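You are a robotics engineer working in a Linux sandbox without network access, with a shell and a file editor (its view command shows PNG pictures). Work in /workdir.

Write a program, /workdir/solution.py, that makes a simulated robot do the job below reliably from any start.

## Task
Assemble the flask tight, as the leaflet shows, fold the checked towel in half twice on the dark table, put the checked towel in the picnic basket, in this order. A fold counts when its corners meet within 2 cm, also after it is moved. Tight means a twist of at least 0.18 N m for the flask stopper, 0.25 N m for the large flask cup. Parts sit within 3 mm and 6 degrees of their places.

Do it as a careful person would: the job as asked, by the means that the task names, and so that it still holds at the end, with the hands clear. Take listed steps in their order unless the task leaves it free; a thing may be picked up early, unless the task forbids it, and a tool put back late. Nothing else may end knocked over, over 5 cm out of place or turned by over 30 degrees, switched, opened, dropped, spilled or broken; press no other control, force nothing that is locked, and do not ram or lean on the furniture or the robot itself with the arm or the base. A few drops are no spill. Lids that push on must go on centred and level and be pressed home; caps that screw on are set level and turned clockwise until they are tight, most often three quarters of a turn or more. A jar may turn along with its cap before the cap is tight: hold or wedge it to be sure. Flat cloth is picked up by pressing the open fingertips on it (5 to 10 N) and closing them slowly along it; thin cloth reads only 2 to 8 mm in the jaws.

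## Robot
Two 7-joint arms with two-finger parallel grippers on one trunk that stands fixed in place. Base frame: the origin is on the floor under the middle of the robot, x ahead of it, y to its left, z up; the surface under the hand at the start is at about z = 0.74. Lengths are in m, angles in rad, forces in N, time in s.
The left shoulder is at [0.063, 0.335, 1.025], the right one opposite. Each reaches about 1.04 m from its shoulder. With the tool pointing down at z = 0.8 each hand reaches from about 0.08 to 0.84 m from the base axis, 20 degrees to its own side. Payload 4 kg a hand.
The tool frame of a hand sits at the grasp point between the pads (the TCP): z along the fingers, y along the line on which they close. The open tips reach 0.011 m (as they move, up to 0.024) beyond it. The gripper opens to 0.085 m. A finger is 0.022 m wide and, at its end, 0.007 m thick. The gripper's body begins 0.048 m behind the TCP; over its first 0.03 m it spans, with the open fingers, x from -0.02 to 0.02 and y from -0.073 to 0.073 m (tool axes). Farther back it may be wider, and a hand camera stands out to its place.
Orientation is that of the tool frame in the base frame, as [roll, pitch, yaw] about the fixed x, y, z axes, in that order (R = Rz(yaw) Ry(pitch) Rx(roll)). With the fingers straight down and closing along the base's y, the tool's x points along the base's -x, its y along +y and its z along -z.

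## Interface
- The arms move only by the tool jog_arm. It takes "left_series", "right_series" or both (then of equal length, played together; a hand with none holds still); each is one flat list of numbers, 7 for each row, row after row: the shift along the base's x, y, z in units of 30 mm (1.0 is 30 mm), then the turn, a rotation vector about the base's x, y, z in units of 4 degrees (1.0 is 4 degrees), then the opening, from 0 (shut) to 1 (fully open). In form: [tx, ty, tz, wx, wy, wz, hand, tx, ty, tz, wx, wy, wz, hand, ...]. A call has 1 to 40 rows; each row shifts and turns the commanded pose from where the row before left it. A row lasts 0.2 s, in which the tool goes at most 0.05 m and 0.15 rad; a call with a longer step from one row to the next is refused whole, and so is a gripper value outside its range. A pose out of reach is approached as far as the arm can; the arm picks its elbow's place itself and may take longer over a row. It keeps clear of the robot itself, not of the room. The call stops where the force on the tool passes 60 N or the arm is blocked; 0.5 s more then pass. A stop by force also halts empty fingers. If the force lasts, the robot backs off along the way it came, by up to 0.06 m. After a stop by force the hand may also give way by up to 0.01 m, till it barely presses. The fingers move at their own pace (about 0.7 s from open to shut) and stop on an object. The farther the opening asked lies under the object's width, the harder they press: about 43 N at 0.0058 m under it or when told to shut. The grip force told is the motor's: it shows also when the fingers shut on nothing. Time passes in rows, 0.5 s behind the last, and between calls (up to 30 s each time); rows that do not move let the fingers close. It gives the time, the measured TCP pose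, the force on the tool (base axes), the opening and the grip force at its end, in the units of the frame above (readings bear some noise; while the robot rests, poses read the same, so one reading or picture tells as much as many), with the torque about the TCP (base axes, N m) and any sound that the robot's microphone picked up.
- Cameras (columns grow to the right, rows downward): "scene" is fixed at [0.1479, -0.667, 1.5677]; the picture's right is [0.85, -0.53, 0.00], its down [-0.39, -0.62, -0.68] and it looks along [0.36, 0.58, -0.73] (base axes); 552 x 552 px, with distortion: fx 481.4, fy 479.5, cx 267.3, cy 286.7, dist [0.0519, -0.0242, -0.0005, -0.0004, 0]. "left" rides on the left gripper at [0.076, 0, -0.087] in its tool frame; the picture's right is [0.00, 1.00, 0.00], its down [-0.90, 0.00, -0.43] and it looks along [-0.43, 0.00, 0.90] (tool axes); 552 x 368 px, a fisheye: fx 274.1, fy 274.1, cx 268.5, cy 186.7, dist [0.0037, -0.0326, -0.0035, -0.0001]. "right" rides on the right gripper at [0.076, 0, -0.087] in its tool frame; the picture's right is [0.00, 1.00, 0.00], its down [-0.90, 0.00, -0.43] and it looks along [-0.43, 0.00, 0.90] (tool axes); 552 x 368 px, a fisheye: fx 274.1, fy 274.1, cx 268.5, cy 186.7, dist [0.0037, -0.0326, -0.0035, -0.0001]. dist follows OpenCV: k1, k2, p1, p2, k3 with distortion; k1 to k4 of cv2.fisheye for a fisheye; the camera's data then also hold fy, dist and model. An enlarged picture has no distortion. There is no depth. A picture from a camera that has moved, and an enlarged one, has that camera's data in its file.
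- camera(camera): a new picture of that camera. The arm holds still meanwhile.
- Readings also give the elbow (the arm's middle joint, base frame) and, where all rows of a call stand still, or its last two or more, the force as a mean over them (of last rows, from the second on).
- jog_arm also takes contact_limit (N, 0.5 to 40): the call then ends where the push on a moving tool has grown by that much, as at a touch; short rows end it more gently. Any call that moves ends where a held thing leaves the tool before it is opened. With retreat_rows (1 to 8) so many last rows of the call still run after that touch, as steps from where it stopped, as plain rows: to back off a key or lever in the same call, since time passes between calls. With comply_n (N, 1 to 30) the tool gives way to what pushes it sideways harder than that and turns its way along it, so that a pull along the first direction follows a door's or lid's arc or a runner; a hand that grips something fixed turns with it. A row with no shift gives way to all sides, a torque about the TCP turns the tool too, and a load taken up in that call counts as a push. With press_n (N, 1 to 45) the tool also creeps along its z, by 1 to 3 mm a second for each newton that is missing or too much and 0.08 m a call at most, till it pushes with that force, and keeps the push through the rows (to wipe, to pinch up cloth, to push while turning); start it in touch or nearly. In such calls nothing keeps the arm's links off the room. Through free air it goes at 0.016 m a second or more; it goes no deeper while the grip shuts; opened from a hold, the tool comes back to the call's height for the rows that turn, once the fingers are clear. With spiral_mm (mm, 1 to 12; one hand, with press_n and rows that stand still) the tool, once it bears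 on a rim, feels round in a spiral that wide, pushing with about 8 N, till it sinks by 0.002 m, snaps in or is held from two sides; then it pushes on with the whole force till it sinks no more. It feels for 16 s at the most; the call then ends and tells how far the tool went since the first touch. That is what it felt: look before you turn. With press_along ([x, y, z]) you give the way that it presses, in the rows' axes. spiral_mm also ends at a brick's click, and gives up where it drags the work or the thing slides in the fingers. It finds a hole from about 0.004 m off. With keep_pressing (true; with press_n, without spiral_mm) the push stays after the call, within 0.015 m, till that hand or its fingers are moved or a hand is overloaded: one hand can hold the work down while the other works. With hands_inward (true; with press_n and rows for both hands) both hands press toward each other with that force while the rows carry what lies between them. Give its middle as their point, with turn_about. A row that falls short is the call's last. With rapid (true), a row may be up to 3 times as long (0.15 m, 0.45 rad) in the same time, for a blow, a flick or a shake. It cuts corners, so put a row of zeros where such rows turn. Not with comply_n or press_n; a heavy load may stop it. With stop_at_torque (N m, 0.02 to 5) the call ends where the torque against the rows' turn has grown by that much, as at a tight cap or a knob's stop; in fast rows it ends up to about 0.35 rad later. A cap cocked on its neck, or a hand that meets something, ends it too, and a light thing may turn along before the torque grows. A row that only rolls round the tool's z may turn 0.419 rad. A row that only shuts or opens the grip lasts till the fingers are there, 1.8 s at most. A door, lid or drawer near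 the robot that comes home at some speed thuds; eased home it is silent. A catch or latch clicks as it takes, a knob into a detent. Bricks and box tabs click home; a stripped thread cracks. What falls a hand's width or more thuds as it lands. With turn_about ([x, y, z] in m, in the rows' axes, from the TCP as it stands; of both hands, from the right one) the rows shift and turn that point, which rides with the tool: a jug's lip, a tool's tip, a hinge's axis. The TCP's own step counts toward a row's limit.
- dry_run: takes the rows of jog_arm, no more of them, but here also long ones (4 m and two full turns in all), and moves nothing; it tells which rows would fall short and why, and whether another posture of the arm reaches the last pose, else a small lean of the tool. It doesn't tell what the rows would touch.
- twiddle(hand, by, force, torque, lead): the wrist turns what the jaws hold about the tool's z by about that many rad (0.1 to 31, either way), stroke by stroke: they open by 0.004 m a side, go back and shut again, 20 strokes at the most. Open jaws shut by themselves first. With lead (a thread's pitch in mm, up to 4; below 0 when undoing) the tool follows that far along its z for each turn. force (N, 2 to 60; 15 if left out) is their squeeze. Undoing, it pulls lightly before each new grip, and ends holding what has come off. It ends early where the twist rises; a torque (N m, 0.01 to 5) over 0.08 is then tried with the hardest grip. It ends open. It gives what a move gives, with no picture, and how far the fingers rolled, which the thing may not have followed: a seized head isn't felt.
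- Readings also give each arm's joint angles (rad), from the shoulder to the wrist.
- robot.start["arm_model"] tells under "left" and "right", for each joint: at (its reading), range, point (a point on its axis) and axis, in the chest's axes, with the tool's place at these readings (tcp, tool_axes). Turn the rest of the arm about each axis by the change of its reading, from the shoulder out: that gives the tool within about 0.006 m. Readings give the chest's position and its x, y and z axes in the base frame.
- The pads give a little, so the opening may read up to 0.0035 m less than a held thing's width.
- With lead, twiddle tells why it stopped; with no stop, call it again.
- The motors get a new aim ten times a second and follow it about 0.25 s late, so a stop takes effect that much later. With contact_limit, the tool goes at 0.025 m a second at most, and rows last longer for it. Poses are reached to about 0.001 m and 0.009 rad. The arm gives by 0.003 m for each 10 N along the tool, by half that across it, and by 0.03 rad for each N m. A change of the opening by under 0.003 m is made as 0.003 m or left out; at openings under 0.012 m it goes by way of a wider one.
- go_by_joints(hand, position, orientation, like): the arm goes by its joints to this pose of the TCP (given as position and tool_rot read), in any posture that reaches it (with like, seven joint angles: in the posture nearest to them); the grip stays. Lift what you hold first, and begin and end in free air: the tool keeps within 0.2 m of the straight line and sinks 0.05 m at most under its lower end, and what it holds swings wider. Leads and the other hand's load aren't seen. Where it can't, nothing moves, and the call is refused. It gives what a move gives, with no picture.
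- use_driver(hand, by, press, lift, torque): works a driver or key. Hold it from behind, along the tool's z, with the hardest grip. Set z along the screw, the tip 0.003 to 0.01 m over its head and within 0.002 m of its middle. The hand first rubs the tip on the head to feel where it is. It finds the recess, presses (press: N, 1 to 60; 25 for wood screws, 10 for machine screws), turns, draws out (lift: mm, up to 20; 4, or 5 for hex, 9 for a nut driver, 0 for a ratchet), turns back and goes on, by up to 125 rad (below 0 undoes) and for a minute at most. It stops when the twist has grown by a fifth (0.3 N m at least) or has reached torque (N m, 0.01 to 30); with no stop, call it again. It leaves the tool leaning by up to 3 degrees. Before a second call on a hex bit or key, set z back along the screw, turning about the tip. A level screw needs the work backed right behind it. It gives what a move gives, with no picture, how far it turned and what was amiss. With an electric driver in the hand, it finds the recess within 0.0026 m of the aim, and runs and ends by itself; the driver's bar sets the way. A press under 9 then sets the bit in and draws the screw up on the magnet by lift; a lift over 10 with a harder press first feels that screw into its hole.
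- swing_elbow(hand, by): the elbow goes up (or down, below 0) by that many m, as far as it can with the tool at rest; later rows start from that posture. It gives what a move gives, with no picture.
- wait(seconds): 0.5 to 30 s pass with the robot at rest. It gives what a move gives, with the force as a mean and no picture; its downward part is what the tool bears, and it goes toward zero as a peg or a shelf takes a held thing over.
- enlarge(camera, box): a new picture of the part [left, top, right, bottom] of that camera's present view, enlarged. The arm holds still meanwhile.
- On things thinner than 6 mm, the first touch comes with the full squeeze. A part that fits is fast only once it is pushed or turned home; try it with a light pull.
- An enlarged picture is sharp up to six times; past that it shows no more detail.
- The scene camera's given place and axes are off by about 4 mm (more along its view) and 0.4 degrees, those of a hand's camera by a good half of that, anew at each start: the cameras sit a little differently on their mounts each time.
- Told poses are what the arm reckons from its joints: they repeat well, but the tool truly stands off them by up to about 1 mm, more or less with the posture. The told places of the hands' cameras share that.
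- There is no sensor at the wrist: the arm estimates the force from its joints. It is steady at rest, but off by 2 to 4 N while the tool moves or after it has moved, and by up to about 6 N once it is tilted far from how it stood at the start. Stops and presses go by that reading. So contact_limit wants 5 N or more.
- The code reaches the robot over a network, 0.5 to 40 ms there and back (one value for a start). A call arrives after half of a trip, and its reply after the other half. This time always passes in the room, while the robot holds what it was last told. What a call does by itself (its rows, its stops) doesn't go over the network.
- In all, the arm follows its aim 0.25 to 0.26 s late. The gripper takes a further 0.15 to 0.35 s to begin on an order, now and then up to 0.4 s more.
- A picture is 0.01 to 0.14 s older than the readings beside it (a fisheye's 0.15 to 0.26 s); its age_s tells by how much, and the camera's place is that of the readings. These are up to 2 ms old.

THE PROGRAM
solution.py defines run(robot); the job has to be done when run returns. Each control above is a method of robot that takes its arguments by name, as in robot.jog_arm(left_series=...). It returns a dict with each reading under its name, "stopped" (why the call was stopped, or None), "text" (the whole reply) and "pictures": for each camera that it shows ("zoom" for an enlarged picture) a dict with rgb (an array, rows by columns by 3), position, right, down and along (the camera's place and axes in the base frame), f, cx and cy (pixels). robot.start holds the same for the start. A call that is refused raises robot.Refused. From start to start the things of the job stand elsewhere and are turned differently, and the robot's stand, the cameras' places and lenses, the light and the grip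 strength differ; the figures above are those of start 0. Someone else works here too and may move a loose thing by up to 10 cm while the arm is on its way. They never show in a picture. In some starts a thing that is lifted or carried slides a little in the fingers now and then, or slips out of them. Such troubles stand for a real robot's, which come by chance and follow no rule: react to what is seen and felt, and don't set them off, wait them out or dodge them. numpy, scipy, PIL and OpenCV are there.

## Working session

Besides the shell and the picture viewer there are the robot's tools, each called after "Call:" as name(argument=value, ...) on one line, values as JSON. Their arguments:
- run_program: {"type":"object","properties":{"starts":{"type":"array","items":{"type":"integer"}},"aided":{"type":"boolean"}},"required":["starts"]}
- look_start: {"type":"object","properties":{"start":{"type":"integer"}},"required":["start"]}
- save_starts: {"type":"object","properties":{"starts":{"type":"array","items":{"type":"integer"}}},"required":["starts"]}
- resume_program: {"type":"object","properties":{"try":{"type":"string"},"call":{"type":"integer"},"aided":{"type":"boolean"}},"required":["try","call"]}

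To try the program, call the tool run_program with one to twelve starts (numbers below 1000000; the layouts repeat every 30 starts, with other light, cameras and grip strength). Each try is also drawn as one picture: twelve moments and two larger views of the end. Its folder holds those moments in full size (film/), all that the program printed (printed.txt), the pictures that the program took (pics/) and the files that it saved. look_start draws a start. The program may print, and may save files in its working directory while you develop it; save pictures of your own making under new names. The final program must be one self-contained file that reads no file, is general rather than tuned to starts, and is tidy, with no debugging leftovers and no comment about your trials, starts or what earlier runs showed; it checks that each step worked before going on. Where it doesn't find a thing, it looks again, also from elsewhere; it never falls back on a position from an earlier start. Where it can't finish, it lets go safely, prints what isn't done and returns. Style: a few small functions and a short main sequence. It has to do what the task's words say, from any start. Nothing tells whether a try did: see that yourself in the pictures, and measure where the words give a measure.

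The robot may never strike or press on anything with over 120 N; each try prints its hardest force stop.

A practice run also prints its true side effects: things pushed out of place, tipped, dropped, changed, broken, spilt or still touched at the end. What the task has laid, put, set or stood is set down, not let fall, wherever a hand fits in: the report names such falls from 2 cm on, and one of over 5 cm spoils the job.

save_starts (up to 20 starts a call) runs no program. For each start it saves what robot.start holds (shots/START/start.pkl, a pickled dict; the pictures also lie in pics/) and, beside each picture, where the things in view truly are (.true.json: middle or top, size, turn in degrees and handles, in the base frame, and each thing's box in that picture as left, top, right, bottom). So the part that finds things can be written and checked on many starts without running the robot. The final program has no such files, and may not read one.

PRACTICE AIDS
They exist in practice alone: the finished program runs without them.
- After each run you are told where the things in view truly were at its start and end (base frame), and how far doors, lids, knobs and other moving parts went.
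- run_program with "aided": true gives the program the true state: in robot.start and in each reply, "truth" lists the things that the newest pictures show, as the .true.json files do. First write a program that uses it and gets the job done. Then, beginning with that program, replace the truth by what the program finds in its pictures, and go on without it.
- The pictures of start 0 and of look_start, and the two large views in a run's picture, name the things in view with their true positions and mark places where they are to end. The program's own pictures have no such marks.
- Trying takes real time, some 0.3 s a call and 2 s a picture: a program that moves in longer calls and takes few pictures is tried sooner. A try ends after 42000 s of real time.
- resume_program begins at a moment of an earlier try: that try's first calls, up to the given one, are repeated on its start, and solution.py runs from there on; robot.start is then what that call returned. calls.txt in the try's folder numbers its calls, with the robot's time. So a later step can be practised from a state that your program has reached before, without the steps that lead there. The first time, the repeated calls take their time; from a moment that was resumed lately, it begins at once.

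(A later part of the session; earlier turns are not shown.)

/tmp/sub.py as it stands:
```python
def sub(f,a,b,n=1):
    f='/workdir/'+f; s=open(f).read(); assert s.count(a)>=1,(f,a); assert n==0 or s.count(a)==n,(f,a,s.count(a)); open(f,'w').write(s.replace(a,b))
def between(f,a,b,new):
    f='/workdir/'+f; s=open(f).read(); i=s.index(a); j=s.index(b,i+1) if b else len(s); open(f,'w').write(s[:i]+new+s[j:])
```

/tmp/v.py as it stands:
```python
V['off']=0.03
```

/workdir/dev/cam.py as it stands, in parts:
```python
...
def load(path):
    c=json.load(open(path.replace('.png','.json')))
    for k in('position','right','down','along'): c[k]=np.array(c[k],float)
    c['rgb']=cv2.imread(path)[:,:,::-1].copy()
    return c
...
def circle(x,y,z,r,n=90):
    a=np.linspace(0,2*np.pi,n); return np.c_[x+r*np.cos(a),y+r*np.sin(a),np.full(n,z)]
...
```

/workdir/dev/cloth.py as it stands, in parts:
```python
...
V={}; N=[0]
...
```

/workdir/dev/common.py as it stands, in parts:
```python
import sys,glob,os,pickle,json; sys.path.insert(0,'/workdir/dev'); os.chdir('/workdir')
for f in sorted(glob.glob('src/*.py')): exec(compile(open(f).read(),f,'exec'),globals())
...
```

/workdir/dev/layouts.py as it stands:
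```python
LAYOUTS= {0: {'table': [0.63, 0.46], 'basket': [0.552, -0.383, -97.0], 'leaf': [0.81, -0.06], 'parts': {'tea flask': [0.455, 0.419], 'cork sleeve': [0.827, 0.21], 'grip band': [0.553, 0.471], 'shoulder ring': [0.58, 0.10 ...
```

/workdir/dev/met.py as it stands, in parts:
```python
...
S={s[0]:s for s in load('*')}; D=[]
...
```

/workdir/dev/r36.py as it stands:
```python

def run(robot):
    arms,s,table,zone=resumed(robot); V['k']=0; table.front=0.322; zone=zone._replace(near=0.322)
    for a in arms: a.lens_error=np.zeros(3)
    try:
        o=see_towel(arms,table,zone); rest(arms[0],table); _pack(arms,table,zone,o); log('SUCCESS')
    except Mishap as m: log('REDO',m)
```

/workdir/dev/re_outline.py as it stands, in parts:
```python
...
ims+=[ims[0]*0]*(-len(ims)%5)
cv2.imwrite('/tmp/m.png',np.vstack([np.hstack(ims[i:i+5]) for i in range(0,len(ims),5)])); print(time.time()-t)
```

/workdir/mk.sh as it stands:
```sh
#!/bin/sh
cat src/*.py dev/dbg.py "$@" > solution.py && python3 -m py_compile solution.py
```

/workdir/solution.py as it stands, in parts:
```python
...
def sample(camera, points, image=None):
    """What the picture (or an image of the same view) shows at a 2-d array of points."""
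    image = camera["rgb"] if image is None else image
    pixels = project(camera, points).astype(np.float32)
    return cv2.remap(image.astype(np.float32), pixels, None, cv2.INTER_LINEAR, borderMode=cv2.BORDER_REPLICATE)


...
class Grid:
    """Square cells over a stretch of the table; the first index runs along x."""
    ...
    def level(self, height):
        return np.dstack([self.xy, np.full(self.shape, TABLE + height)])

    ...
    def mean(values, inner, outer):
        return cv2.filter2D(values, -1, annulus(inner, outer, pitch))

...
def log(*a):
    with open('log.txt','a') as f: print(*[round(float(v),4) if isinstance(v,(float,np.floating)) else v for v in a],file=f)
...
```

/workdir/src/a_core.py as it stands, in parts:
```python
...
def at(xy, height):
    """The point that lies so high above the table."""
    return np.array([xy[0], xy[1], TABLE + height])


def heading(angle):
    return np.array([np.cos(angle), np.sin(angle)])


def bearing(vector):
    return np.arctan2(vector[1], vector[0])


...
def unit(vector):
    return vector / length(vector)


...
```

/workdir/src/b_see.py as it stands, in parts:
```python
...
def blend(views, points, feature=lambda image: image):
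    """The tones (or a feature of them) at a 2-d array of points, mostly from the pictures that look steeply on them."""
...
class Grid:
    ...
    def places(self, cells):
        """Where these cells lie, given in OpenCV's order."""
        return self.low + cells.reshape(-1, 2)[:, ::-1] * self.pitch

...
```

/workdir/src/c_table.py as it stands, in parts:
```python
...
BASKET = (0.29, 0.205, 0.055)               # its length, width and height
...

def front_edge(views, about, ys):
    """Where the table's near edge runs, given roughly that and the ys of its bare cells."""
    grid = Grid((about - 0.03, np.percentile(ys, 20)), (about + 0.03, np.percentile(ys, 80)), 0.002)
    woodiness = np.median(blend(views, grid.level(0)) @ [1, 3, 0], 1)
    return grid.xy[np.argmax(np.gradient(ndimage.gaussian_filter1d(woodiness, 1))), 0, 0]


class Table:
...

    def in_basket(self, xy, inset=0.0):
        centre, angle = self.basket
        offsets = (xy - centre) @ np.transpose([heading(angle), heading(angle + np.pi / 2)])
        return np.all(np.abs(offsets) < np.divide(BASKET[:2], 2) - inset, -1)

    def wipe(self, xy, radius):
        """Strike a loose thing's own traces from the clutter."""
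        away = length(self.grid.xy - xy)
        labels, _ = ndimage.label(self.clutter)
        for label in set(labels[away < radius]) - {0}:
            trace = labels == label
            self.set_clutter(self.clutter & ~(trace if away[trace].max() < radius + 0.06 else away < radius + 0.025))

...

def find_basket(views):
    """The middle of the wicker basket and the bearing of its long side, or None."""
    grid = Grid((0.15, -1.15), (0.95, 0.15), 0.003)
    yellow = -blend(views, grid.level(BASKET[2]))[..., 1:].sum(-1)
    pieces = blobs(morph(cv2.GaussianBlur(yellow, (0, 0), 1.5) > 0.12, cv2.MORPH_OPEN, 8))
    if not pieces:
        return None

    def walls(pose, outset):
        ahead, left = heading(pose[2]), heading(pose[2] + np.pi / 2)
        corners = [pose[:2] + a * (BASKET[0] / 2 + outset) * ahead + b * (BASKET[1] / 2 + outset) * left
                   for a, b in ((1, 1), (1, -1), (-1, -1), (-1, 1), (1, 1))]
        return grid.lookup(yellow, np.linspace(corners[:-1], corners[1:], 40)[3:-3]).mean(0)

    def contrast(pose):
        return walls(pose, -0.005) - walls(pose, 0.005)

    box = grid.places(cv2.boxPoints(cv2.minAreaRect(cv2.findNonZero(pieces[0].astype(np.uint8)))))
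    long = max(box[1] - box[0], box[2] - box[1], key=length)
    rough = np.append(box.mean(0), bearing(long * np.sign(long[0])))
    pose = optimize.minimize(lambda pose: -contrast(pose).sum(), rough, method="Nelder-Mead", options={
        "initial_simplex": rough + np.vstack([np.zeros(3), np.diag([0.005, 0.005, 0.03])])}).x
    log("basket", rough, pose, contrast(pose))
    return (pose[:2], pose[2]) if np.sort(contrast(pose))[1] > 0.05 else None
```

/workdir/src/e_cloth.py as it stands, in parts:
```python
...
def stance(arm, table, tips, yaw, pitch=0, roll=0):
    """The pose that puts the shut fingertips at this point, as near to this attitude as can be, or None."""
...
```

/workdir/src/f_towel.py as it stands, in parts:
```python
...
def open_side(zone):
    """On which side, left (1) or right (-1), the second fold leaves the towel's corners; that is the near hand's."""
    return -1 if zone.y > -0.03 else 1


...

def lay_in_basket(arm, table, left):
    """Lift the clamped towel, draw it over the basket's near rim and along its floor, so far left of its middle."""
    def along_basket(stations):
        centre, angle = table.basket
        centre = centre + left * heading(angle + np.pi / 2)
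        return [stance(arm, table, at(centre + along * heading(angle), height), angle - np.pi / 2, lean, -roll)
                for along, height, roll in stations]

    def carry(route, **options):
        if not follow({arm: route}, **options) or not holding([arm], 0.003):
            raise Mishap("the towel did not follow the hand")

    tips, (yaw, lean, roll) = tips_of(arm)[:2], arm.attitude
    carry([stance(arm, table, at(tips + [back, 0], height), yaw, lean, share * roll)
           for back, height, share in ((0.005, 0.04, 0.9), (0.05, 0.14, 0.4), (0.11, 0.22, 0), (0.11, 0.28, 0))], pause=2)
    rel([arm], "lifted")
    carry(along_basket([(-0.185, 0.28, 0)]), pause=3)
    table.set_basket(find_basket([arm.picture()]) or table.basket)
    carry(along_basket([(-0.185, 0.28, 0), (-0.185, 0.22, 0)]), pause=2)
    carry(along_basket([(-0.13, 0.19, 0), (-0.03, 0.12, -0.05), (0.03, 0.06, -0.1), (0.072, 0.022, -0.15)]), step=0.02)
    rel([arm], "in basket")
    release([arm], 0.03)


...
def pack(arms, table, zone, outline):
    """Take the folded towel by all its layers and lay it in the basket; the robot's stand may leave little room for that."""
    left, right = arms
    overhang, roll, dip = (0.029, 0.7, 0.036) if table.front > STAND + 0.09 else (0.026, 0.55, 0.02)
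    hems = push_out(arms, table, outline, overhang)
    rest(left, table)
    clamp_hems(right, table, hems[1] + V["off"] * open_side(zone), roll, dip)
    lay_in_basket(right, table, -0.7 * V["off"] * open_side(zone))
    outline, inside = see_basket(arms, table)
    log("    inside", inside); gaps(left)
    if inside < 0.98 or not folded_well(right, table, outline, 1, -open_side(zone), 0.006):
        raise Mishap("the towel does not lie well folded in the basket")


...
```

```bash
cd /workdir && cat > /tmp/pk.py <<'EOF'
import sys,glob,pickle,cv2,numpy as np
sys.path.insert(0,'/workdir')
import solution as S
rows=[]
for d in sys.argv[1:]:
    d=glob.glob('/workdir/runs/%s*'%d)[0]
    for f in sorted(glob.glob(d+'/sight*.pkl')):
        views,c,lay,zone,wick=pickle.load(open(f,'rb'))
        if not wick or c is None or abs(c[:,1].mean()-zone[2])>0.12: continue
        g=S.Grid((zone[0],zone[2]-0.13),(zone[0]+0.32,zone[2]+0.13),0.0007); ims=[]
        for v in views[-1:]:
            im=S.sample(v,g.level(0.008))[::-1,::-1,::-1].astype(np.uint8).copy()
            for k,p in enumerate(c):
                q=tuple(int(x) for x in (np.array(g.shape)-1-(p[:2]-g.low)/g.pitch)[::-1]); cv2.circle(im,q,4,(255,0,0),1); cv2.putText(im,str(k),(q[0]+5,q[1]),0,0.45,(255,0,0),1)
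            cv2.putText(im,d[-12:]+' '+f.split('sight')[-1][:-4],(3,14),0,0.5,(0,255,0),1); rows.append(cv2.resize(im,(370,456)))
n=min(5,len(rows)); rows+=[rows[0]*0]*(-len(rows)%n)
cv2.imwrite('/tmp/m.png',np.vstack([np.hstack(rows[i:i+n]) for i in range(0,len(rows),n)]))
EOF
echo "V['off']=0.04" > /tmp/v.py; ./mk.sh dev/layouts.py dev/cloth.py dev/x36.py dev/r36.py /tmp/v.py; python3 /tmp/pk.py 084; cp runs/084_start131/peek.png /tmp/p.png; python3 - <<'EOF'
import cv2,numpy as np
a=cv2.imread('/tmp/m.png'); b=cv2.imread('/tmp/p.png')[:,:900]; b=cv2.resize(b,None,fx=456/b.shape[0],fy=456/b.shape[0]); cv2.imwrite('/tmp/m.png',np.hstack([a,b[:456]]))
EOF
```

```text
(no output)
```

Call:
resume_program(try="083_start131", call=896, aided=true)

```text
start 131: the program ran to its end; ended at 1831 s after 64 calls; force stops 0; side effects: none; picture: runs/085_start131/film.png
truly, at the start (base frame, m): tea flask middle [0.366, 0.185, 0.821], turned 81.0 degrees; cork sleeve middle [0.52, 0.201, 0.77], turned -58.0 degrees; grip band middle [0.614, 0.002, 0.749], turned -47.0 degrees; shoulder ring middle [0.716, 0.263, 0.745], turned 36.0 degrees; leaf infuser middle [0.615, 0.16, 0.765], turned 133.0 degrees; stopper seal middle [0.502, 0.098, 0.746], turned -23.0 degrees; small flask cup middle [0.544, 0.468, 0.764], turned 153.0 degrees; flask stopper middle [0.607, 0.259, 0.751], turned 106.0 degrees; large flask cup middle [0.687, 0.415, 0.771], turned 130.0 degrees; checked towel middle [0.517, -0.142, 0.761], its own corners [[0.517, -0.114, 0.741], [0.616, -0.177, 0.772], [0.525, -0.165, 0.801], [0.464, -0.027, 0.741]], 25% lying open; dark table top [0.58, 0.41, 0.74], turned -90.0 degrees; picnic basket top [0.552, -0.463, 0.745], turned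 -95.0 degrees; flask leaflet middle [0.768, -0.107, 0.883], turned -90.0 degrees; red airlock middle [0.63, 0.543, 0.778], turned -90.0 degrees; yellow vented lid middle [0.415, 0.59, 0.75], turned -90.0 degrees; airlock bell middle [0.51, 0.6, 0.755], turned -90.0 degrees
truly, at the end (base frame, m): tea flask middle [0.447, 0.477, 0.821], turned 71.0 degrees; cork sleeve middle [0.447, 0.477, 0.8], turned -16.0 degrees; grip band middle [0.447, 0.477, 0.839], turned 97.0 degrees; shoulder ring middle [0.447, 0.476, 0.875], turned 5.0 degrees; large flask cup middle [0.447, 0.477, 0.911], turned -82.0 degrees; checked towel middle [0.553, -0.456, 0.749], its own corners [[0.67, -0.418, 0.747], [0.672, -0.404, 0.751], [0.667, -0.402, 0.751], [0.667, -0.41, 0.746]], 26% lying open; dark table top [0.58, 0.41, 0.74], turned -90.0 degrees; picnic basket top [0.552, -0.463, 0.745], turned -95.0 degrees; picnic basket middle [0.552, -0.463, 0.767], turned -95.0 degrees; yellow vented lid middle [0.415, 0.59, 0.75], turned -90.0 degrees; airlock bell middle [0.51, 0.6, 0.755], turned -90.0 degrees; red airlock middle [0.63, 0.543, 0.778], turned -90.0 degrees; red vented lid middle [0.415, 0.665, 0.75], turned -90.0 degrees; blue airlock middle [0.63, 0.605, 0.778], turned -90.0 degrees; airlock bell middle [0.51, 0.67, 0.755], turned -90.0 degrees; yellow airlock middle [0.63, 0.667, 0.778], turned -90.0 degrees
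```

```bash
cd /workdir; d=$(ls -d runs/* | tail -1); echo $d; grep -vE "drift|elbow|corner " $d/log.txt | cut -c1-170
```

```text
runs/085_start131
SIGHT 0 size [218. 162.] area 0.248 miss [4, 6, 9, 6] t 1739.2 real 9 [[367,-30,2],[365,-38,5],[370,-41,5],[370,-37,1]] open 0.25 
   pushed 34 t 1757.8 real 30 [[353,-32,2],[350,-40,5],[355,-43,5],[356,-39,1]] open 0.25 
   pushed 6 t 1759.8 real 39 [[325,-34,2],[323,-42,5],[328,-45,5],[329,-41,1]] open 0.25 
   pushed -23 t 1761.8 real 48 [[298,-35,-5],[295,-43,0],[300,-46,2],[304,-41,-9]] open 0.24 
   pushed -27 t 1763.1 real 54 [[297,-34,-10],[293,-43,-5],[297,-46,-3],[303,-41,-13]] open 0.24 
    clamped r 4.5/32
   lifted t 1789.8 real 109 [[424,-32,306],[431,-38,311],[433,-41,310],[408,-26,295]] open 0.07 
basket [ 0.5632 -0.4638 -0.0997] [ 0.5531 -0.4635 -0.1031] [0.1513 0.2063 0.0175 0.2196]
   in basket t 1801.8 real 167 [[626,-413,47],[619,-401,49],[616,-397,47],[641,-413,38]] open 0.23 
SIGHT 1 size [226. 164.] area 0.264 miss [9, 14, 6, 6] t 1815.8 real 186 [[670,-418,7],[672,-404,11],[667,-402,11],[667,-410,6]] open 0.26 
    inside 0.9999
RESULT t 1815.8 real 187 [[670,-418,7],[672,-404,11],[667,-402,11],[667,-410,6]] open 0.26 
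   max gap xy 16 xyz 17 pairs [9, 5, 15, 9]
    fits [0.0112 0.0076] 1.0557 skew -0.2355
   GAP 12.1 level 11.4 L 217.3 W 155.3 miss 3.8 height 8.0
    flap 0.037
SUCCESS
```

```bash
cd /workdir && python3 /tmp/pk.py 084 085 083_start131 083_start126
```

```text
(no output)
```

View /tmp/m.png

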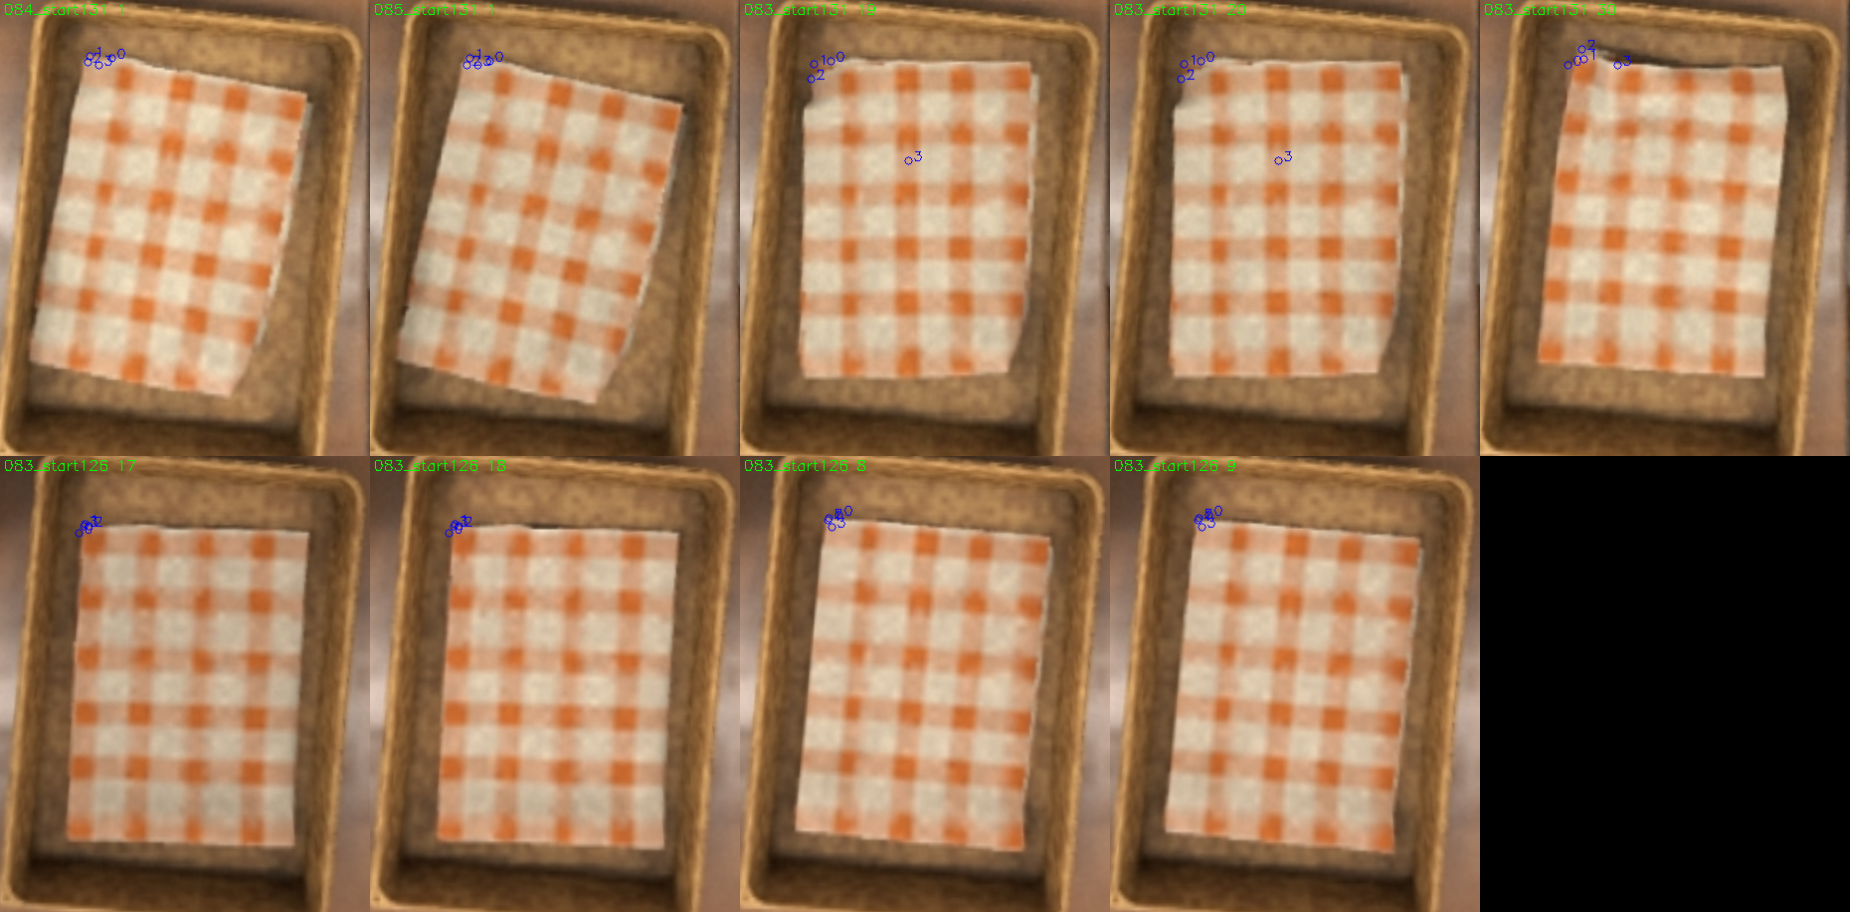

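```bash
cd /workdir && cat > /tmp/ed9.py <<'EOF'
import sys; sys.path.insert(0,'/workdir/dev')
from sub import *
F='src/f_towel.py'
between(F,'def lay_in_basket','    def carry(route','''def lay_in_basket(arm, table, aside):
    """Lift the clamped towel, draw it over the basket's near rim and along its floor.
    Held so far to the left of its middle, it hangs askew; drawing it that way sets it straight."""
    def along_basket(stations):
        centre, angle = table.basket
        left = aside * heading(angle + np.pi / 2)
        return [stance(arm, table, at(centre + along * heading(angle) + np.interp(along, (-0.13, 0.072), (0.15, 1)) * left, height),
                       angle - np.pi / 2, lean, -roll) for along, height, roll in stations]

''')
sub(F,'-0.7 * V["off"] * open_side(zone))','-V["off"] * open_side(zone))')
EOF
python3 /tmp/ed9.py; echo "V['off']=0.035" > /tmp/v.py; ./mk.sh dev/layouts.py dev/cloth.py dev/x36.py dev/r36.py /tmp/v.py
```

```text
(no output)
```

Call:
resume_program(try="083_start131", call=896, aided=true)

```text
start 131: the program ran to its end; ended at 1840 s after 66 calls; force stops 0; side effects: none; picture: runs/086_start131/film.png
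truly, at the start (base frame, m): tea flask middle [0.366, 0.185, 0.821], turned 81.0 degrees; cork sleeve middle [0.52, 0.201, 0.77], turned -58.0 degrees; grip band middle [0.614, 0.002, 0.749], turned -47.0 degrees; shoulder ring middle [0.716, 0.263, 0.745], turned 36.0 degrees; leaf infuser middle [0.615, 0.16, 0.765], turned 133.0 degrees; stopper seal middle [0.502, 0.098, 0.746], turned -23.0 degrees; small flask cup middle [0.544, 0.468, 0.764], turned 153.0 degrees; flask stopper middle [0.607, 0.259, 0.751], turned 106.0 degrees; large flask cup middle [0.687, 0.415, 0.771], turned 130.0 degrees; checked towel middle [0.517, -0.142, 0.761], its own corners [[0.517, -0.114, 0.741], [0.616, -0.177, 0.772], [0.525, -0.165, 0.801], [0.464, -0.027, 0.741]], 25% lying open; dark table top [0.58, 0.41, 0.74], turned -90.0 degrees; picnic basket top [0.552, -0.463, 0.745], turned -95.0 degrees; flask leaflet middle [0.768, -0.107, 0.883], turned -90.0 degrees; red airlock middle [0.63, 0.543, 0.778], turned -90.0 degrees; yellow vented lid middle [0.415, 0.59, 0.75], turned -90.0 degrees; airlock bell middle [0.51, 0.6, 0.755], turned -90.0 degrees
truly, at the end (base frame, m): tea flask middle [0.447, 0.477, 0.821], turned 71.0 degrees; cork sleeve middle [0.447, 0.477, 0.8], turned -16.0 degrees; grip band middle [0.447, 0.477, 0.839], turned 97.0 degrees; shoulder ring middle [0.447, 0.476, 0.875], turned 5.0 degrees; large flask cup middle [0.447, 0.477, 0.911], turned -82.0 degrees; checked towel middle [0.554, -0.449, 0.749], its own corners [[0.668, -0.4, 0.747], [0.668, -0.386, 0.751], [0.664, -0.383, 0.751], [0.665, -0.392, 0.746]], 27% lying open; dark table top [0.58, 0.41, 0.74], turned -90.0 degrees; picnic basket top [0.552, -0.463, 0.745], turned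 -95.0 degrees; picnic basket middle [0.552, -0.463, 0.767], turned -95.0 degrees; yellow vented lid middle [0.415, 0.59, 0.75], turned -90.0 degrees; airlock bell middle [0.51, 0.6, 0.755], turned -90.0 degrees; red airlock middle [0.63, 0.543, 0.778], turned -90.0 degrees; red vented lid middle [0.415, 0.665, 0.75], turned -90.0 degrees; blue airlock middle [0.63, 0.605, 0.778], turned -90.0 degrees; airlock bell middle [0.51, 0.67, 0.755], turned -90.0 degrees; yellow airlock middle [0.63, 0.667, 0.778], turned -90.0 degrees
```

```bash
cd /workdir; d=$(ls -d runs/* | tail -1); echo $d; grep -vE "drift|elbow|corner " $d/log.txt | cut -c1-170
```

```text
runs/086_start131
SIGHT 0 size [218. 160.] area 0.248 miss [4, 6, 9, 5] t 1739.2 real 10 [[367,-30,2],[365,-38,5],[370,-41,5],[370,-37,1]] open 0.25 
   pushed 34 t 1758.5 real 35 [[354,-32,2],[351,-40,5],[356,-43,5],[357,-39,1]] open 0.25 
   pushed 6 t 1760.4 real 43 [[326,-34,2],[324,-42,5],[329,-45,5],[329,-41,1]] open 0.25 
   pushed -23 t 1762.4 real 53 [[299,-35,-4],[296,-44,1],[300,-47,2],[304,-42,-9]] open 0.24 
   pushed -29 t 1763.7 real 59 [[297,-35,-11],[292,-43,-7],[296,-46,-4],[303,-42,-14]] open 0.24 
    clamped r 4.0/32
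   lifted t 1798.1 real 155 [[416,-31,309],[433,-41,312],[435,-43,312],[400,-20,295]] open 0.07 
basket [ 0.5874 -0.4678 -0.1049] [ 0.5852 -0.4677 -0.095 ] [-0.0074  0.1765  0.015   0.2127]
   in basket t 1810.1 real 232 [[629,-399,50],[626,-385,51],[625,-382,51],[646,-400,38]] open 0.24 
SIGHT 1 size [226. 166.] area 0.266 miss [5, 14, 7, 7] t 1824.9 real 254 [[668,-400,7],[668,-386,11],[664,-383,11],[665,-392,6]] open 0.27 
    inside 1.0
RESULT t 1824.9 real 255 [[668,-400,7],[668,-386,11],[664,-383,11],[665,-392,6]] open 0.27 
   max gap xy 17 xyz 18 pairs [9, 5, 15, 10]
    fits [0.0105 0.0096] 1.065 skew -0.1338
   GAP 19.6 level 19.6 L 220.4 W 165.0 miss 5.4 height 6.0
    flap 0.038
SUCCESS
```

```bash
cd /workdir && ls runs/086_start131/pics | tr '\n' ' '; grep -h "^basket" runs/083*/log.txt | cut -c1-120
```

```text
1001_right.json 1001_right.png 1004_scene.json 1004_scene.png 1009_right.json 1009_right.png 1011_right.json 1011_right.png 1013_scene.json 1013_scene.png 1015_zoom.json 1015_zoom.png 1017_zoom.json 1017_zoom.png 1019_zoom.json 1019_zoom.png 1021_zoom.json 1021_zoom.png 1023_zoom.json 1023_zoom.png 957_zoom.json 957_zoom.png 958_left.json 958_left.png 959_right.json 959_right.png 960_scene.json 960_scene.png 963_left.json 963_left.png 964_right.json 964_right.png 966_left.json 966_left.png 967_right.json 967_right.png 974_right.json 974_right.png 976_right.json 976_right.png 977_scene.json 977_scene.png 979_right.json 979_right.png 980_scene.json 980_scene.png 982_right.json 982_right.png 983_scene.json 983_scene.png 985_right.json 985_right.png 986_scene.json 986_scene.png 992_zoom.json 992_zoom.png 997_zoom.json 997_zoom.png 999_scene.json 999_scene.png basket [ 0.568  -0.3816 -0.1326] [ 0.553  -0.3809 -0.1251] [0.172  0.1047 0.2616 0.0689]
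basket [ 0.5542 -0.3865 -0.1154] [ 0.5487 -0.3847 -0.124 ] [0.1046 0.1839 0.0787 0.2182]
basket [ 0.501  -0.6895 -0.    ] [ 0.503  -0.6905 -0.0002] [0.1735 0.1839 0.2678 0.1564]
basket [ 0.5025 -0.697   0.    ] [ 0.5002 -0.6973 -0.012 ] [0.1358 0.1921 0.0777 0.2262]
basket [ 0.5178 -0.4358 -0.0454] [ 0.5176 -0.4351 -0.0409] [0.1674 0.061  0.2618 0.1299]
basket [ 0.5792 -0.3534 -0.0983] [ 0.5795 -0.3543 -0.0936] [0.179  0.099  0.2592 0.0636]
basket [ 0.5878 -0.4536 -0.0907] [ 0.5882 -0.4536 -0.0903] [0.174  0.0658 0.2725 0.1206]
basket [ 0.5963 -0.4538 -0.0907] [ 0.5821 -0.4531 -0.0873] [0.1334 0.1922 0.0274 0.224 ]
basket [ 0.5899 -0.4528 -0.0997] [ 0.5813 -0.4529 -0.089 ] [0.121  0.1942 0.0343 0.2208]
basket [ 0.5541 -0.3675  0.0713] [ 0.5531 -0.3679  0.0735] [0.1732 0.1024 0.245  0.079 ]
basket [ 0.567  -0.4225  0.    ] [ 0.567  -0.4196  0.0002] [0.201  0.0564 0.2526 0.1239]
basket [ 0.555  -0.4612 -0.0907] [ 0.5547 -0.4617 -0.0881] [0.1784 0.0916 0.2698 0.1299]
basket [ 0.5546 -0.4651 -0.1067] [ 0.5521 -0.4659 -0.1066] [0.1552 0.1874 0.024  0.2167]
basket [ 0.5705 -0.4644 -0.1107] [ 0.5726 -0.4654 -0.0995] [-0.0041  0.1816  0.0241  0.2252]
basket [ 0.5002 -0.3799  0.1244] [ 0.4993 -0.3796  0.1197] [0.1547 0.1084 0.2861 0.0761]
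basket [ 0.5122 -0.3811  0.1107] [ 0.5125 -0.3807  0.1197] [-0.0045  0.1795  0.0117  0.1822]
basket [ 0.5006 -0.3833  0.1185] [ 0.495  -0.3837  0.1173] [0.1589 0.1805 0.0327 0.2527]
basket [ 0.576  -0.5005  0.    ] [ 0.5738 -0.4994 -0.0173] [0.1719 0.1034 0.2655 0.1402]
basket [ 0.5925 -0.453  -0.0867] [ 0.5924 -0.4537 -0.086 ] [0.1688 0.0714 0.2554 0.1103]
basket [ 0.429  -0.5995  0.    ] [ 0.428  -0.6055  0.0001] [0.1227 0.1368 0.2158 0.0882]
```

View /workdir/runs/086_start131/pics/1001_right.png

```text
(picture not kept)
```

```bash
cd /workdir && cat > /tmp/ed9.py <<'EOF'
import sys; sys.path.insert(0,'/workdir/dev')
from sub import *
F='src/f_towel.py'
sub('src/c_table.py','''    rough = np.append(box.mean(0), bearing(long * np.sign(long[0])))
''','''    rough = max((np.append(box.mean(0) + shift * unit(long), bearing(long * np.sign(long[0])))
                 for shift in np.arange(-0.05, 0.05, 0.005)), key=lambda pose: contrast(pose).sum())
''')
sub(F,'(0.05, 0.14, 0.4), (0.11, 0.22, 0), (0.11, 0.28, 0))]','(0.05, 0.14, 0.3), (0.11, 0.22, -0.7*V["roll"]/0.7), (0.11, 0.28, -V["roll"]/0.7))]')
sub(F,'along_basket([(-0.185, 0.28, 0)])','along_basket([(-0.185, 0.28, -V["roll"])])')
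sub(F,'[(-0.185, 0.28, 0), (-0.185, 0.22, 0)]','[(-0.185, 0.28, -V["roll"]), (-0.185, 0.22, -V["roll"])]')
sub(F,'[(-0.13, 0.19, 0), (-0.03, 0.12, -0.05), (0.03, 0.06, -0.1), (0.072, 0.022, -0.15)]','[(-0.13, 0.19, -V["roll"]), (-0.03, 0.12, -V["roll"]), (0.03, 0.06, -V["roll"]), (0.072, 0.022, -0.15)]')
EOF
python3 /tmp/ed9.py; echo "V['off']=0.035; V['roll']=0.2" > /tmp/v.py; ./mk.sh dev/layouts.py dev/cloth.py dev/x36.py dev/r36.py /tmp/v.py
```

```text
(no output)
```

Call:
resume_program(try="083_start131", call=896, aided=true)

```text
start 131: the program ran to its end; ended at 1839 s after 66 calls; force stops 0; side effects: none; picture: runs/087_start131/film.png
truly, at the start (base frame, m): tea flask middle [0.366, 0.185, 0.821], turned 81.0 degrees; cork sleeve middle [0.52, 0.201, 0.77], turned -58.0 degrees; grip band middle [0.614, 0.002, 0.749], turned -47.0 degrees; shoulder ring middle [0.716, 0.263, 0.745], turned 36.0 degrees; leaf infuser middle [0.615, 0.16, 0.765], turned 133.0 degrees; stopper seal middle [0.502, 0.098, 0.746], turned -23.0 degrees; small flask cup middle [0.544, 0.468, 0.764], turned 153.0 degrees; flask stopper middle [0.607, 0.259, 0.751], turned 106.0 degrees; large flask cup middle [0.687, 0.415, 0.771], turned 130.0 degrees; checked towel middle [0.517, -0.142, 0.761], its own corners [[0.517, -0.114, 0.741], [0.616, -0.177, 0.772], [0.525, -0.165, 0.801], [0.464, -0.027, 0.741]], 25% lying open; dark table top [0.58, 0.41, 0.74], turned -90.0 degrees; picnic basket top [0.552, -0.463, 0.745], turned -95.0 degrees; flask leaflet middle [0.768, -0.107, 0.883], turned -90.0 degrees; red airlock middle [0.63, 0.543, 0.778], turned -90.0 degrees; yellow vented lid middle [0.415, 0.59, 0.75], turned -90.0 degrees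; airlock bell middle [0.51, 0.6, 0.755], turned -90.0 degrees
truly, at the end (base frame, m): tea flask middle [0.447, 0.477, 0.821], turned 71.0 degrees; cork sleeve middle [0.447, 0.477, 0.8], turned -16.0 degrees; grip band middle [0.447, 0.477, 0.839], turned 97.0 degrees; shoulder ring middle [0.447, 0.476, 0.875], turned 5.0 degrees; large flask cup middle [0.447, 0.477, 0.911], turned -82.0 degrees; checked towel middle [0.554, -0.447, 0.749], its own corners [[0.666, -0.397, 0.747], [0.666, -0.383, 0.753], [0.661, -0.381, 0.753], [0.664, -0.39, 0.746]], 27% lying open; dark table top [0.58, 0.41, 0.74], turned -90.0 degrees; picnic basket top [0.552, -0.463, 0.745], turned -95.0 degrees; picnic basket middle [0.552, -0.463, 0.767], turned -95.0 degrees; yellow vented lid middle [0.415, 0.59, 0.75], turned -90.0 degrees; airlock bell middle [0.51, 0.6, 0.755], turned -90.0 degrees; red airlock middle [0.63, 0.543, 0.778], turned -90.0 degrees; red vented lid middle [0.415, 0.665, 0.75], turned -90.0 degrees; blue airlock middle [0.63, 0.605, 0.778], turned -90.0 degrees; airlock bell middle [0.51, 0.67, 0.755], turned -90.0 degrees; yellow airlock middle [0.63, 0.667, 0.778], turned -90.0 degrees
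```

```bash
cd /workdir; d=$(ls -d runs/* | tail -1); echo $d; grep -vE "drift|elbow|corner |pushed" $d/log.txt | cut -c1-170; ls $d/pics | grep right | tr '\n' ' '
```

```text
runs/087_start131
SIGHT 0 size [218. 160.] area 0.246 miss [5, 5, 20, 5] t 1739.2 real 10 [[367,-30,2],[365,-38,5],[370,-41,5],[370,-37,1]] open 0.25 
    clamped r 4.7/32
   lifted t 1797.1 real 166 [[421,-35,305],[439,-41,306],[442,-43,305],[402,-24,294]] open 0.07 
basket [ 0.6142 -0.4292  1.4773] [ 0.6188 -0.4299  1.4513] [ 0.0085 -0.0016  0.1734  0.0048]
   in basket t 1809.1 real 238 [[631,-395,46],[622,-382,48],[621,-379,47],[647,-396,35]] open 0.24 
SIGHT 1 size [224. 165.] area 0.263 miss [5, 14, 7, 6] t 1823.1 real 259 [[666,-397,7],[666,-383,13],[661,-381,13],[664,-390,6]] open 0.27 
    inside 1.0
RESULT t 1823.1 real 260 [[666,-397,7],[666,-383,13],[661,-381,13],[664,-390,6]] open 0.27 
   max gap xy 17 xyz 18 pairs [7, 5, 15, 12]
    fits [0.0088 0.0088] 1.0537 skew -0.1283
   GAP 17.6 level 17.6 L 219.0 W 164.6 miss 4.5 height 8.0
    flap 0.037
SUCCESS
1001_right.json 1001_right.png 1009_right.json 1009_right.png 1011_right.json 1011_right.png 959_right.json 959_right.png 964_right.json 964_right.png 967_right.json 967_right.png 974_right.json 974_right.png 976_right.json 976_right.png 979_right.json 979_right.png 982_right.json 982_right.png 985_right.json 985_right.png 
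```

View /workdir/runs/087_start131/pics/1001_right.png

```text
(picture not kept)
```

```bash
cd /workdir && sed -n 1,105p src/b_see.py && cat > /tmp/ed9.py <<'EOF'
import sys; sys.path.insert(0,'/workdir/dev')
from sub import *
F='src/f_towel.py'
sub(F,'(0.05, 0.14, 0.3), (0.11, 0.22, -0.7*V["roll"]/0.7), (0.11, 0.28, -V["roll"]/0.7))]','(0.05, 0.14, 0.4), (0.11, 0.22, 0), (0.11, 0.28, 0))]')
sub(F,'along_basket([(-0.185, 0.28, -V["roll"])])','along_basket([(-0.185, 0.28)])')
sub(F,'[(-0.185, 0.28, -V["roll"]), (-0.185, 0.22, -V["roll"])]','[(-0.185, 0.28), (-0.185, 0.22)]')
sub(F,'[(-0.13, 0.19, -V["roll"]), (-0.03, 0.12, -V["roll"]), (0.03, 0.06, -V["roll"]), (0.072, 0.022, -0.15)]','[(-0.13, 0.19), (-0.03, 0.12), (0.03, 0.06), (0.072, 0.022)]')
sub(F,'angle - np.pi / 2, lean, -roll) for along, height, roll in stations]','angle - np.pi / 2, lean, 0.15) for along, height in stations]')
sub(F,'(-0.13, 0.072), (0.15, 1))','(-0.13, 0.072), (0, 0.85))')
between('src/c_table.py','def find_basket',None,'''def find_basket(views):
    """The middle of the wicker basket and the bearing of its long side, by its rim; None if that isn't seen."""
    def best_place(angle):
        inset = basket_inset(offsets, angle)
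        wall, beyond = (np.exp(-((inset - middle) / 0.003) ** 2) for middle in (0.005, -0.005))
        _, contrast, _, cell = cv2.minMaxLoc(cv2.filter2D(yellow, -1, wall / wall.sum() - beyond / beyond.sum()))
        return contrast, grid.places(np.array(cell))[0], angle

    grid, offsets = Grid((0.15, -1.15), (0.95, 0.15), 0.003), 0.003 * np.dstack(np.mgrid[-65:66, -65:66])
    yellow = np.clip(-blend(views, grid.level(BASKET[2]))[..., 1:].sum(-1), 0, 0.3)
    contrast, *basket = max(map(best_place, np.arange(-1.5, 1.5, 0.015)), key=lambda match: match[0])
    log("basket", basket, contrast)
    return basket if contrast > 0.07 else None
''')
between('src/c_table.py','    def in_basket','    def wipe','''    def in_basket(self, xy, inset=0.0):
        return basket_inset(xy - self.basket[0], self.basket[1]) > inset

''')
sub('src/c_table.py','def front_edge','''def basket_inset(offsets, angle):
    """How far inside the basket's outline these offsets from its middle lie, if its long side has this bearing."""
    return (np.divide(BASKET[:2], 2) - np.abs(offsets @ np.transpose([heading(angle), heading(angle + np.pi / 2)]))).min(-1)


def front_edge''')
EOF
python3 /tmp/ed9.py; ./mk.sh dev/layouts.py dev/cloth.py dev/x36.py; cat > /tmp/fb.py <<'EOF'
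import sys,glob,pickle,json,time,numpy as np,cv2
sys.path.insert(0,'/workdir')
import solution as S
out=[]
S.log=lambda *a: out.append(a)
def test(tag,views,lay):
    t=time.time(); S.find_basket(views); _,b,c=out[-1]; T=S.LAYOUTS[lay]['basket']
    print(tag,np.round(1000*(b[0]-T[:2])),round(np.degrees(b[1])-T[2]-90,1),'c %.3f'%c,'%.1fs'%(time.time()-t))
for d in sorted(glob.glob('/workdir/runs/08[3-7]*')):
    lay=int(d.split('start')[1])%30
    for f in glob.glob(d+'/survey2.pkl'): test(d[-12:]+' survey',pickle.load(open(f,'rb')),lay)
    n=0
    for f in sorted(glob.glob(d+'/sight*.pkl')):
        v,c,_,z,w=pickle.load(open(f,'rb'))
        inb=c is not None and abs(c[:,1].mean()-z[2])<0.12
        if w and (inb or n<1): n+=1; test(d[-12:]+(' full' if inb else ' empty'),v,lay)
        elif not w and f.endswith('sight1.pkl'): test(d[-12:]+' NONE',v[:1],lay)
    for f in glob.glob(d+'/pics/1001_right.json')+glob.glob(d+'/pics/999_right.json'):
        j={k:(np.array(x) if isinstance(x,list) else x) for k,x in json.load(open(f)).items()}; j['rgb']=cv2.imread(f[:-4]+'png')[...,::-1]; test(d[-12:]+' hang',[j],lay)
EOF
python3 /tmp/fb.py
```

```text
def in_view(camera, points):
    """Which points a hand camera sees past its open fingers."""
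    column, row = np.moveaxis(project(camera, points), -1, 0)
    u, v = (column - camera["cx"]) / camera["f"], (row - camera["cy"]) / camera["f"]
    return (np.hypot(u, v) < 0.93) & (row > 1) & (v < 0.5) & ((v < 0.11) | (np.abs(u) < 0.26))


def tones(rgb, wood):
    """Log lightness, redness and blueness, each against the table's colour."""
    red, green, blue = np.moveaxis(np.log((rgb + 4.0) / (wood + 4.0)), -1, 0)
    return np.stack([green, red - green, blue - green], -1).astype(np.float32)


def wood_colour(camera):
    """The table's colour in this picture."""
    pixels = camera["rgb"][::3, ::3].reshape(-1, 3).astype(float) + 1
    red, green, blue = pixels.T
    brown = (red > 1.25 * green) & (red < 1.65 * green) & (green > 1.2 * blue) & (green < 1.7 * blue) & (red > 45)
    return np.median(pixels[brown] if brown.sum() > 200 else pixels, axis=0)


def blend(views, points, feature=lambda image: image):
    """The tones (or a feature of them) at a 2-d array of points, mostly from the pictures that look steeply on them."""
    total, weight = 0, 1e-9
    for view in views:
        rays = view["position"] - points
        share = (in_view(view, points) * (rays[..., 2] / length(rays)) ** 4)[..., None]
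        total += share * feature(tones(sample(view, points), wood_colour(view)))
        weight += share
    return total / weight


def edginess(image):
    """The log strength of the clearest edge near each cell."""
    image = cv2.GaussianBlur(image * np.float32([0.6, 1.5, 1]), (0, 0), 1)
    edges = length(np.concatenate(np.gradient(image, axis=(0, 1)), -1))
    return np.log(cv2.dilate(edges, disc(2)) + 0.005)[..., None]


def annulus(inner, outer, pitch):
    """A filter that takes the mean between two radii."""
    steps = np.arange(-round(outer / pitch) - 1, round(outer / pitch) + 2) * pitch
    radius = np.hypot(*np.meshgrid(steps, steps))
    weights = np.clip(np.minimum(radius - inner, outer - radius) / pitch + 0.5, 0, 1)
    return (weights / weights.sum()).astype(np.float32)


def disc(radius):
    return cv2.getStructuringElement(cv2.MORPH_ELLIPSE, (2 * radius + 1, 2 * radius + 1))


class Grid:
    """Square cells over a stretch of the table; the first index runs along x."""

    def __init__(self, low, high, pitch):
        self.low, self.pitch = np.array(low, float), pitch
        self.xy = np.stack(np.meshgrid(*(np.arange(a, b, pitch) for a, b in zip(low, high)), indexing="ij"), -1)
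        self.shape = self.xy.shape[:2]

    def level(self, height):
        return np.dstack([self.xy, np.full(self.shape, TABLE + height)])

    def places(self, cells):
        """Where these cells lie, given in OpenCV's order."""
        return self.low + cells.reshape(-1, 2)[:, ::-1] * self.pitch

    def lookup(self, values, xy):
        index = np.moveaxis((np.asarray(xy)[..., :2] - self.low) / self.pitch, -1, 0)
        return ndimage.map_coordinates(values, index.reshape(2, -1), order=1, mode="nearest").reshape(index.shape[1:])


def hull(mask):
    """The filled convex hull of a mask."""
    filled = np.zeros(mask.shape, np.uint8)
    if mask.any():
        cv2.fillConvexPoly(filled, cv2.convexHull(cv2.findNonZero(mask.astype(np.uint8))), 1)
    return filled > 0


def blobs(mask):
    """The connected pieces of a mask, largest first."""
    labels, count = ndimage.label(mask)
    sizes = np.bincount(labels.ravel())[1:]
    return [labels == index + 1 for index in np.argsort(-sizes)[:20]] if count else []


def largest(mask):
    if not mask.any():
        raise Mishap("a picture did not show what it should")
    return blobs(mask)[0]


def morph(mask, operation, radius):
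    return cv2.morphologyEx(mask.astype(np.uint8), operation, disc(radius)) > 0


def peaks(grid, score, least, count):
    """The places of the highest separate peaks of a score."""
    cells = np.argwhere((score == ndimage.maximum_filter(score, round(0.04 / grid.pitch))) & (score > least))
    cells = sorted(map(tuple, cells), key=lambda cell: -score[cell])[:count]
    V["scores"] = [score[cell] for cell in cells]
    return [grid.xy[cell] for cell in cells]

083_start120 survey [3. 1.] 0.1 c 0.119 1.2s
083_start120 NONE [ 3. 64.] -0.7 c 0.055 0.8s
083_start120 empty [3. 1.] 0.1 c 0.157 0.9s
083_start120 full [0. 1.] 0.1 c 0.187 0.9s
083_start120 full [0. 1.] 0.1 c 0.179 0.9s
083_start121 survey [4. 2.] -0.0 c 0.164 1.2s
083_start121 NONE [ 22. 419.] -34.4 c 0.024 0.9s
083_start121 full [ 4. -1.] -0.0 c 0.192 0.9s
083_start121 full [ 4. -1.] -0.0 c 0.188 0.9s
083_start122 survey [ 7. -3.] 0.4 c 0.130 1.0s
083_start122 NONE [-74. 252.] -74.3 c 0.049 0.7s
083_start122 empty [4. 0.] 0.4 c 0.183 0.8s
083_start125 survey [0. 4.] -0.2 c 0.126 1.0s
083_start125 NONE [  9. 223.] 30.8 c 0.059 0.8s
083_start125 empty [3. 1.] -0.2 c 0.176 0.8s
083_start126 survey [ 1. -2.] -0.2 c 0.132 1.2s
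083_start126 NONE [-65. 262.] 35.9 c 0.042 0.8s
083_start126 full [1. 1.] -0.2 c 0.191 0.8s
083_start126 full [1. 1.] -0.2 c 0.187 0.8s
083_start126 full [1. 1.] -0.2 c 0.193 0.8s
083_start126 full [1. 1.] -0.2 c 0.192 0.8s
083_start127 survey [4. 3.] 0.3 c 0.123 1.1s
083_start127 NONE [-35. 159.] 14.0 c 0.058 0.8s
083_start127 empty [1. 0.] 0.3 c 0.174 0.8s
083_start129 survey [ 3. -1.] -0.0 c 0.128 1.1s
083_start129 NONE [  6. 239.] 25.8 c 0.045 0.8s
083_start129 empty [ 0. -1.] -0.0 c 0.173 0.8s
083_start131 survey [3. 0.] -0.2 c 0.139 1.1s
083_start131 NONE [-81. 282.] -68.1 c 0.038 0.8s
083_start131 full [3. 3.] -0.2 c 0.179 0.8s
083_start131 full [3. 3.] -0.2 c 0.189 0.8s
083_start131 full [3. 3.] -0.2 c 0.186 0.9s
083_start132 survey [6. 3.] -0.1 c 0.132 1.1s
083_start132 NONE [ 42. 222.] 18.8 c 0.057 0.8s
083_start132 full [3. 3.] -0.1 c 0.189 0.8s
083_start132 full [3. 3.] -0.1 c 0.187 0.8s
083_start132 full [3. 3.] -0.1 c 0.192 0.8s
083_start132 full [3. 3.] -0.1 c 0.195 0.8s
083_start135 survey [-2. -2.] 0.1 c 0.138 1.2s
083_start135 NONE [ 82. 394.] -72.9 c 0.026 0.8s
083_start135 empty [1. 1.] 0.1 c 0.175 0.8s
083_start142 survey [ 2. -2.] -0.2 c 0.125 1.0s
083_start142 NONE [-49. 262.] -71.5 c 0.051 0.7s
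083_start142 empty [ 2. -2.] -0.2 c 0.184 0.8s
083_start149 survey [ 3. -2.] -0.0 c 0.127 1.1s
083_start149 NONE [ 24. 379.] -36.1 c 0.016 0.8s
083_start149 empty [ 0. -2.] -0.0 c 0.179 0.8s
084_start131 full [3. 3.] -0.2 c 0.184 0.9s
085_start131 full [3. 3.] -0.2 c 0.189 0.9s
085_start131 hang [0. 0.] -0.2 c 0.137 0.9s
086_start131 full [3. 3.] -0.2 c 0.185 0.9s
086_start131 hang [ 3. -3.] -0.2 c 0.129 0.9s
087_start131 full [3. 3.] -0.2 c 0.179 0.9s
087_start131 hang [ 3. -3.] -0.2 c 0.121 0.9s
```

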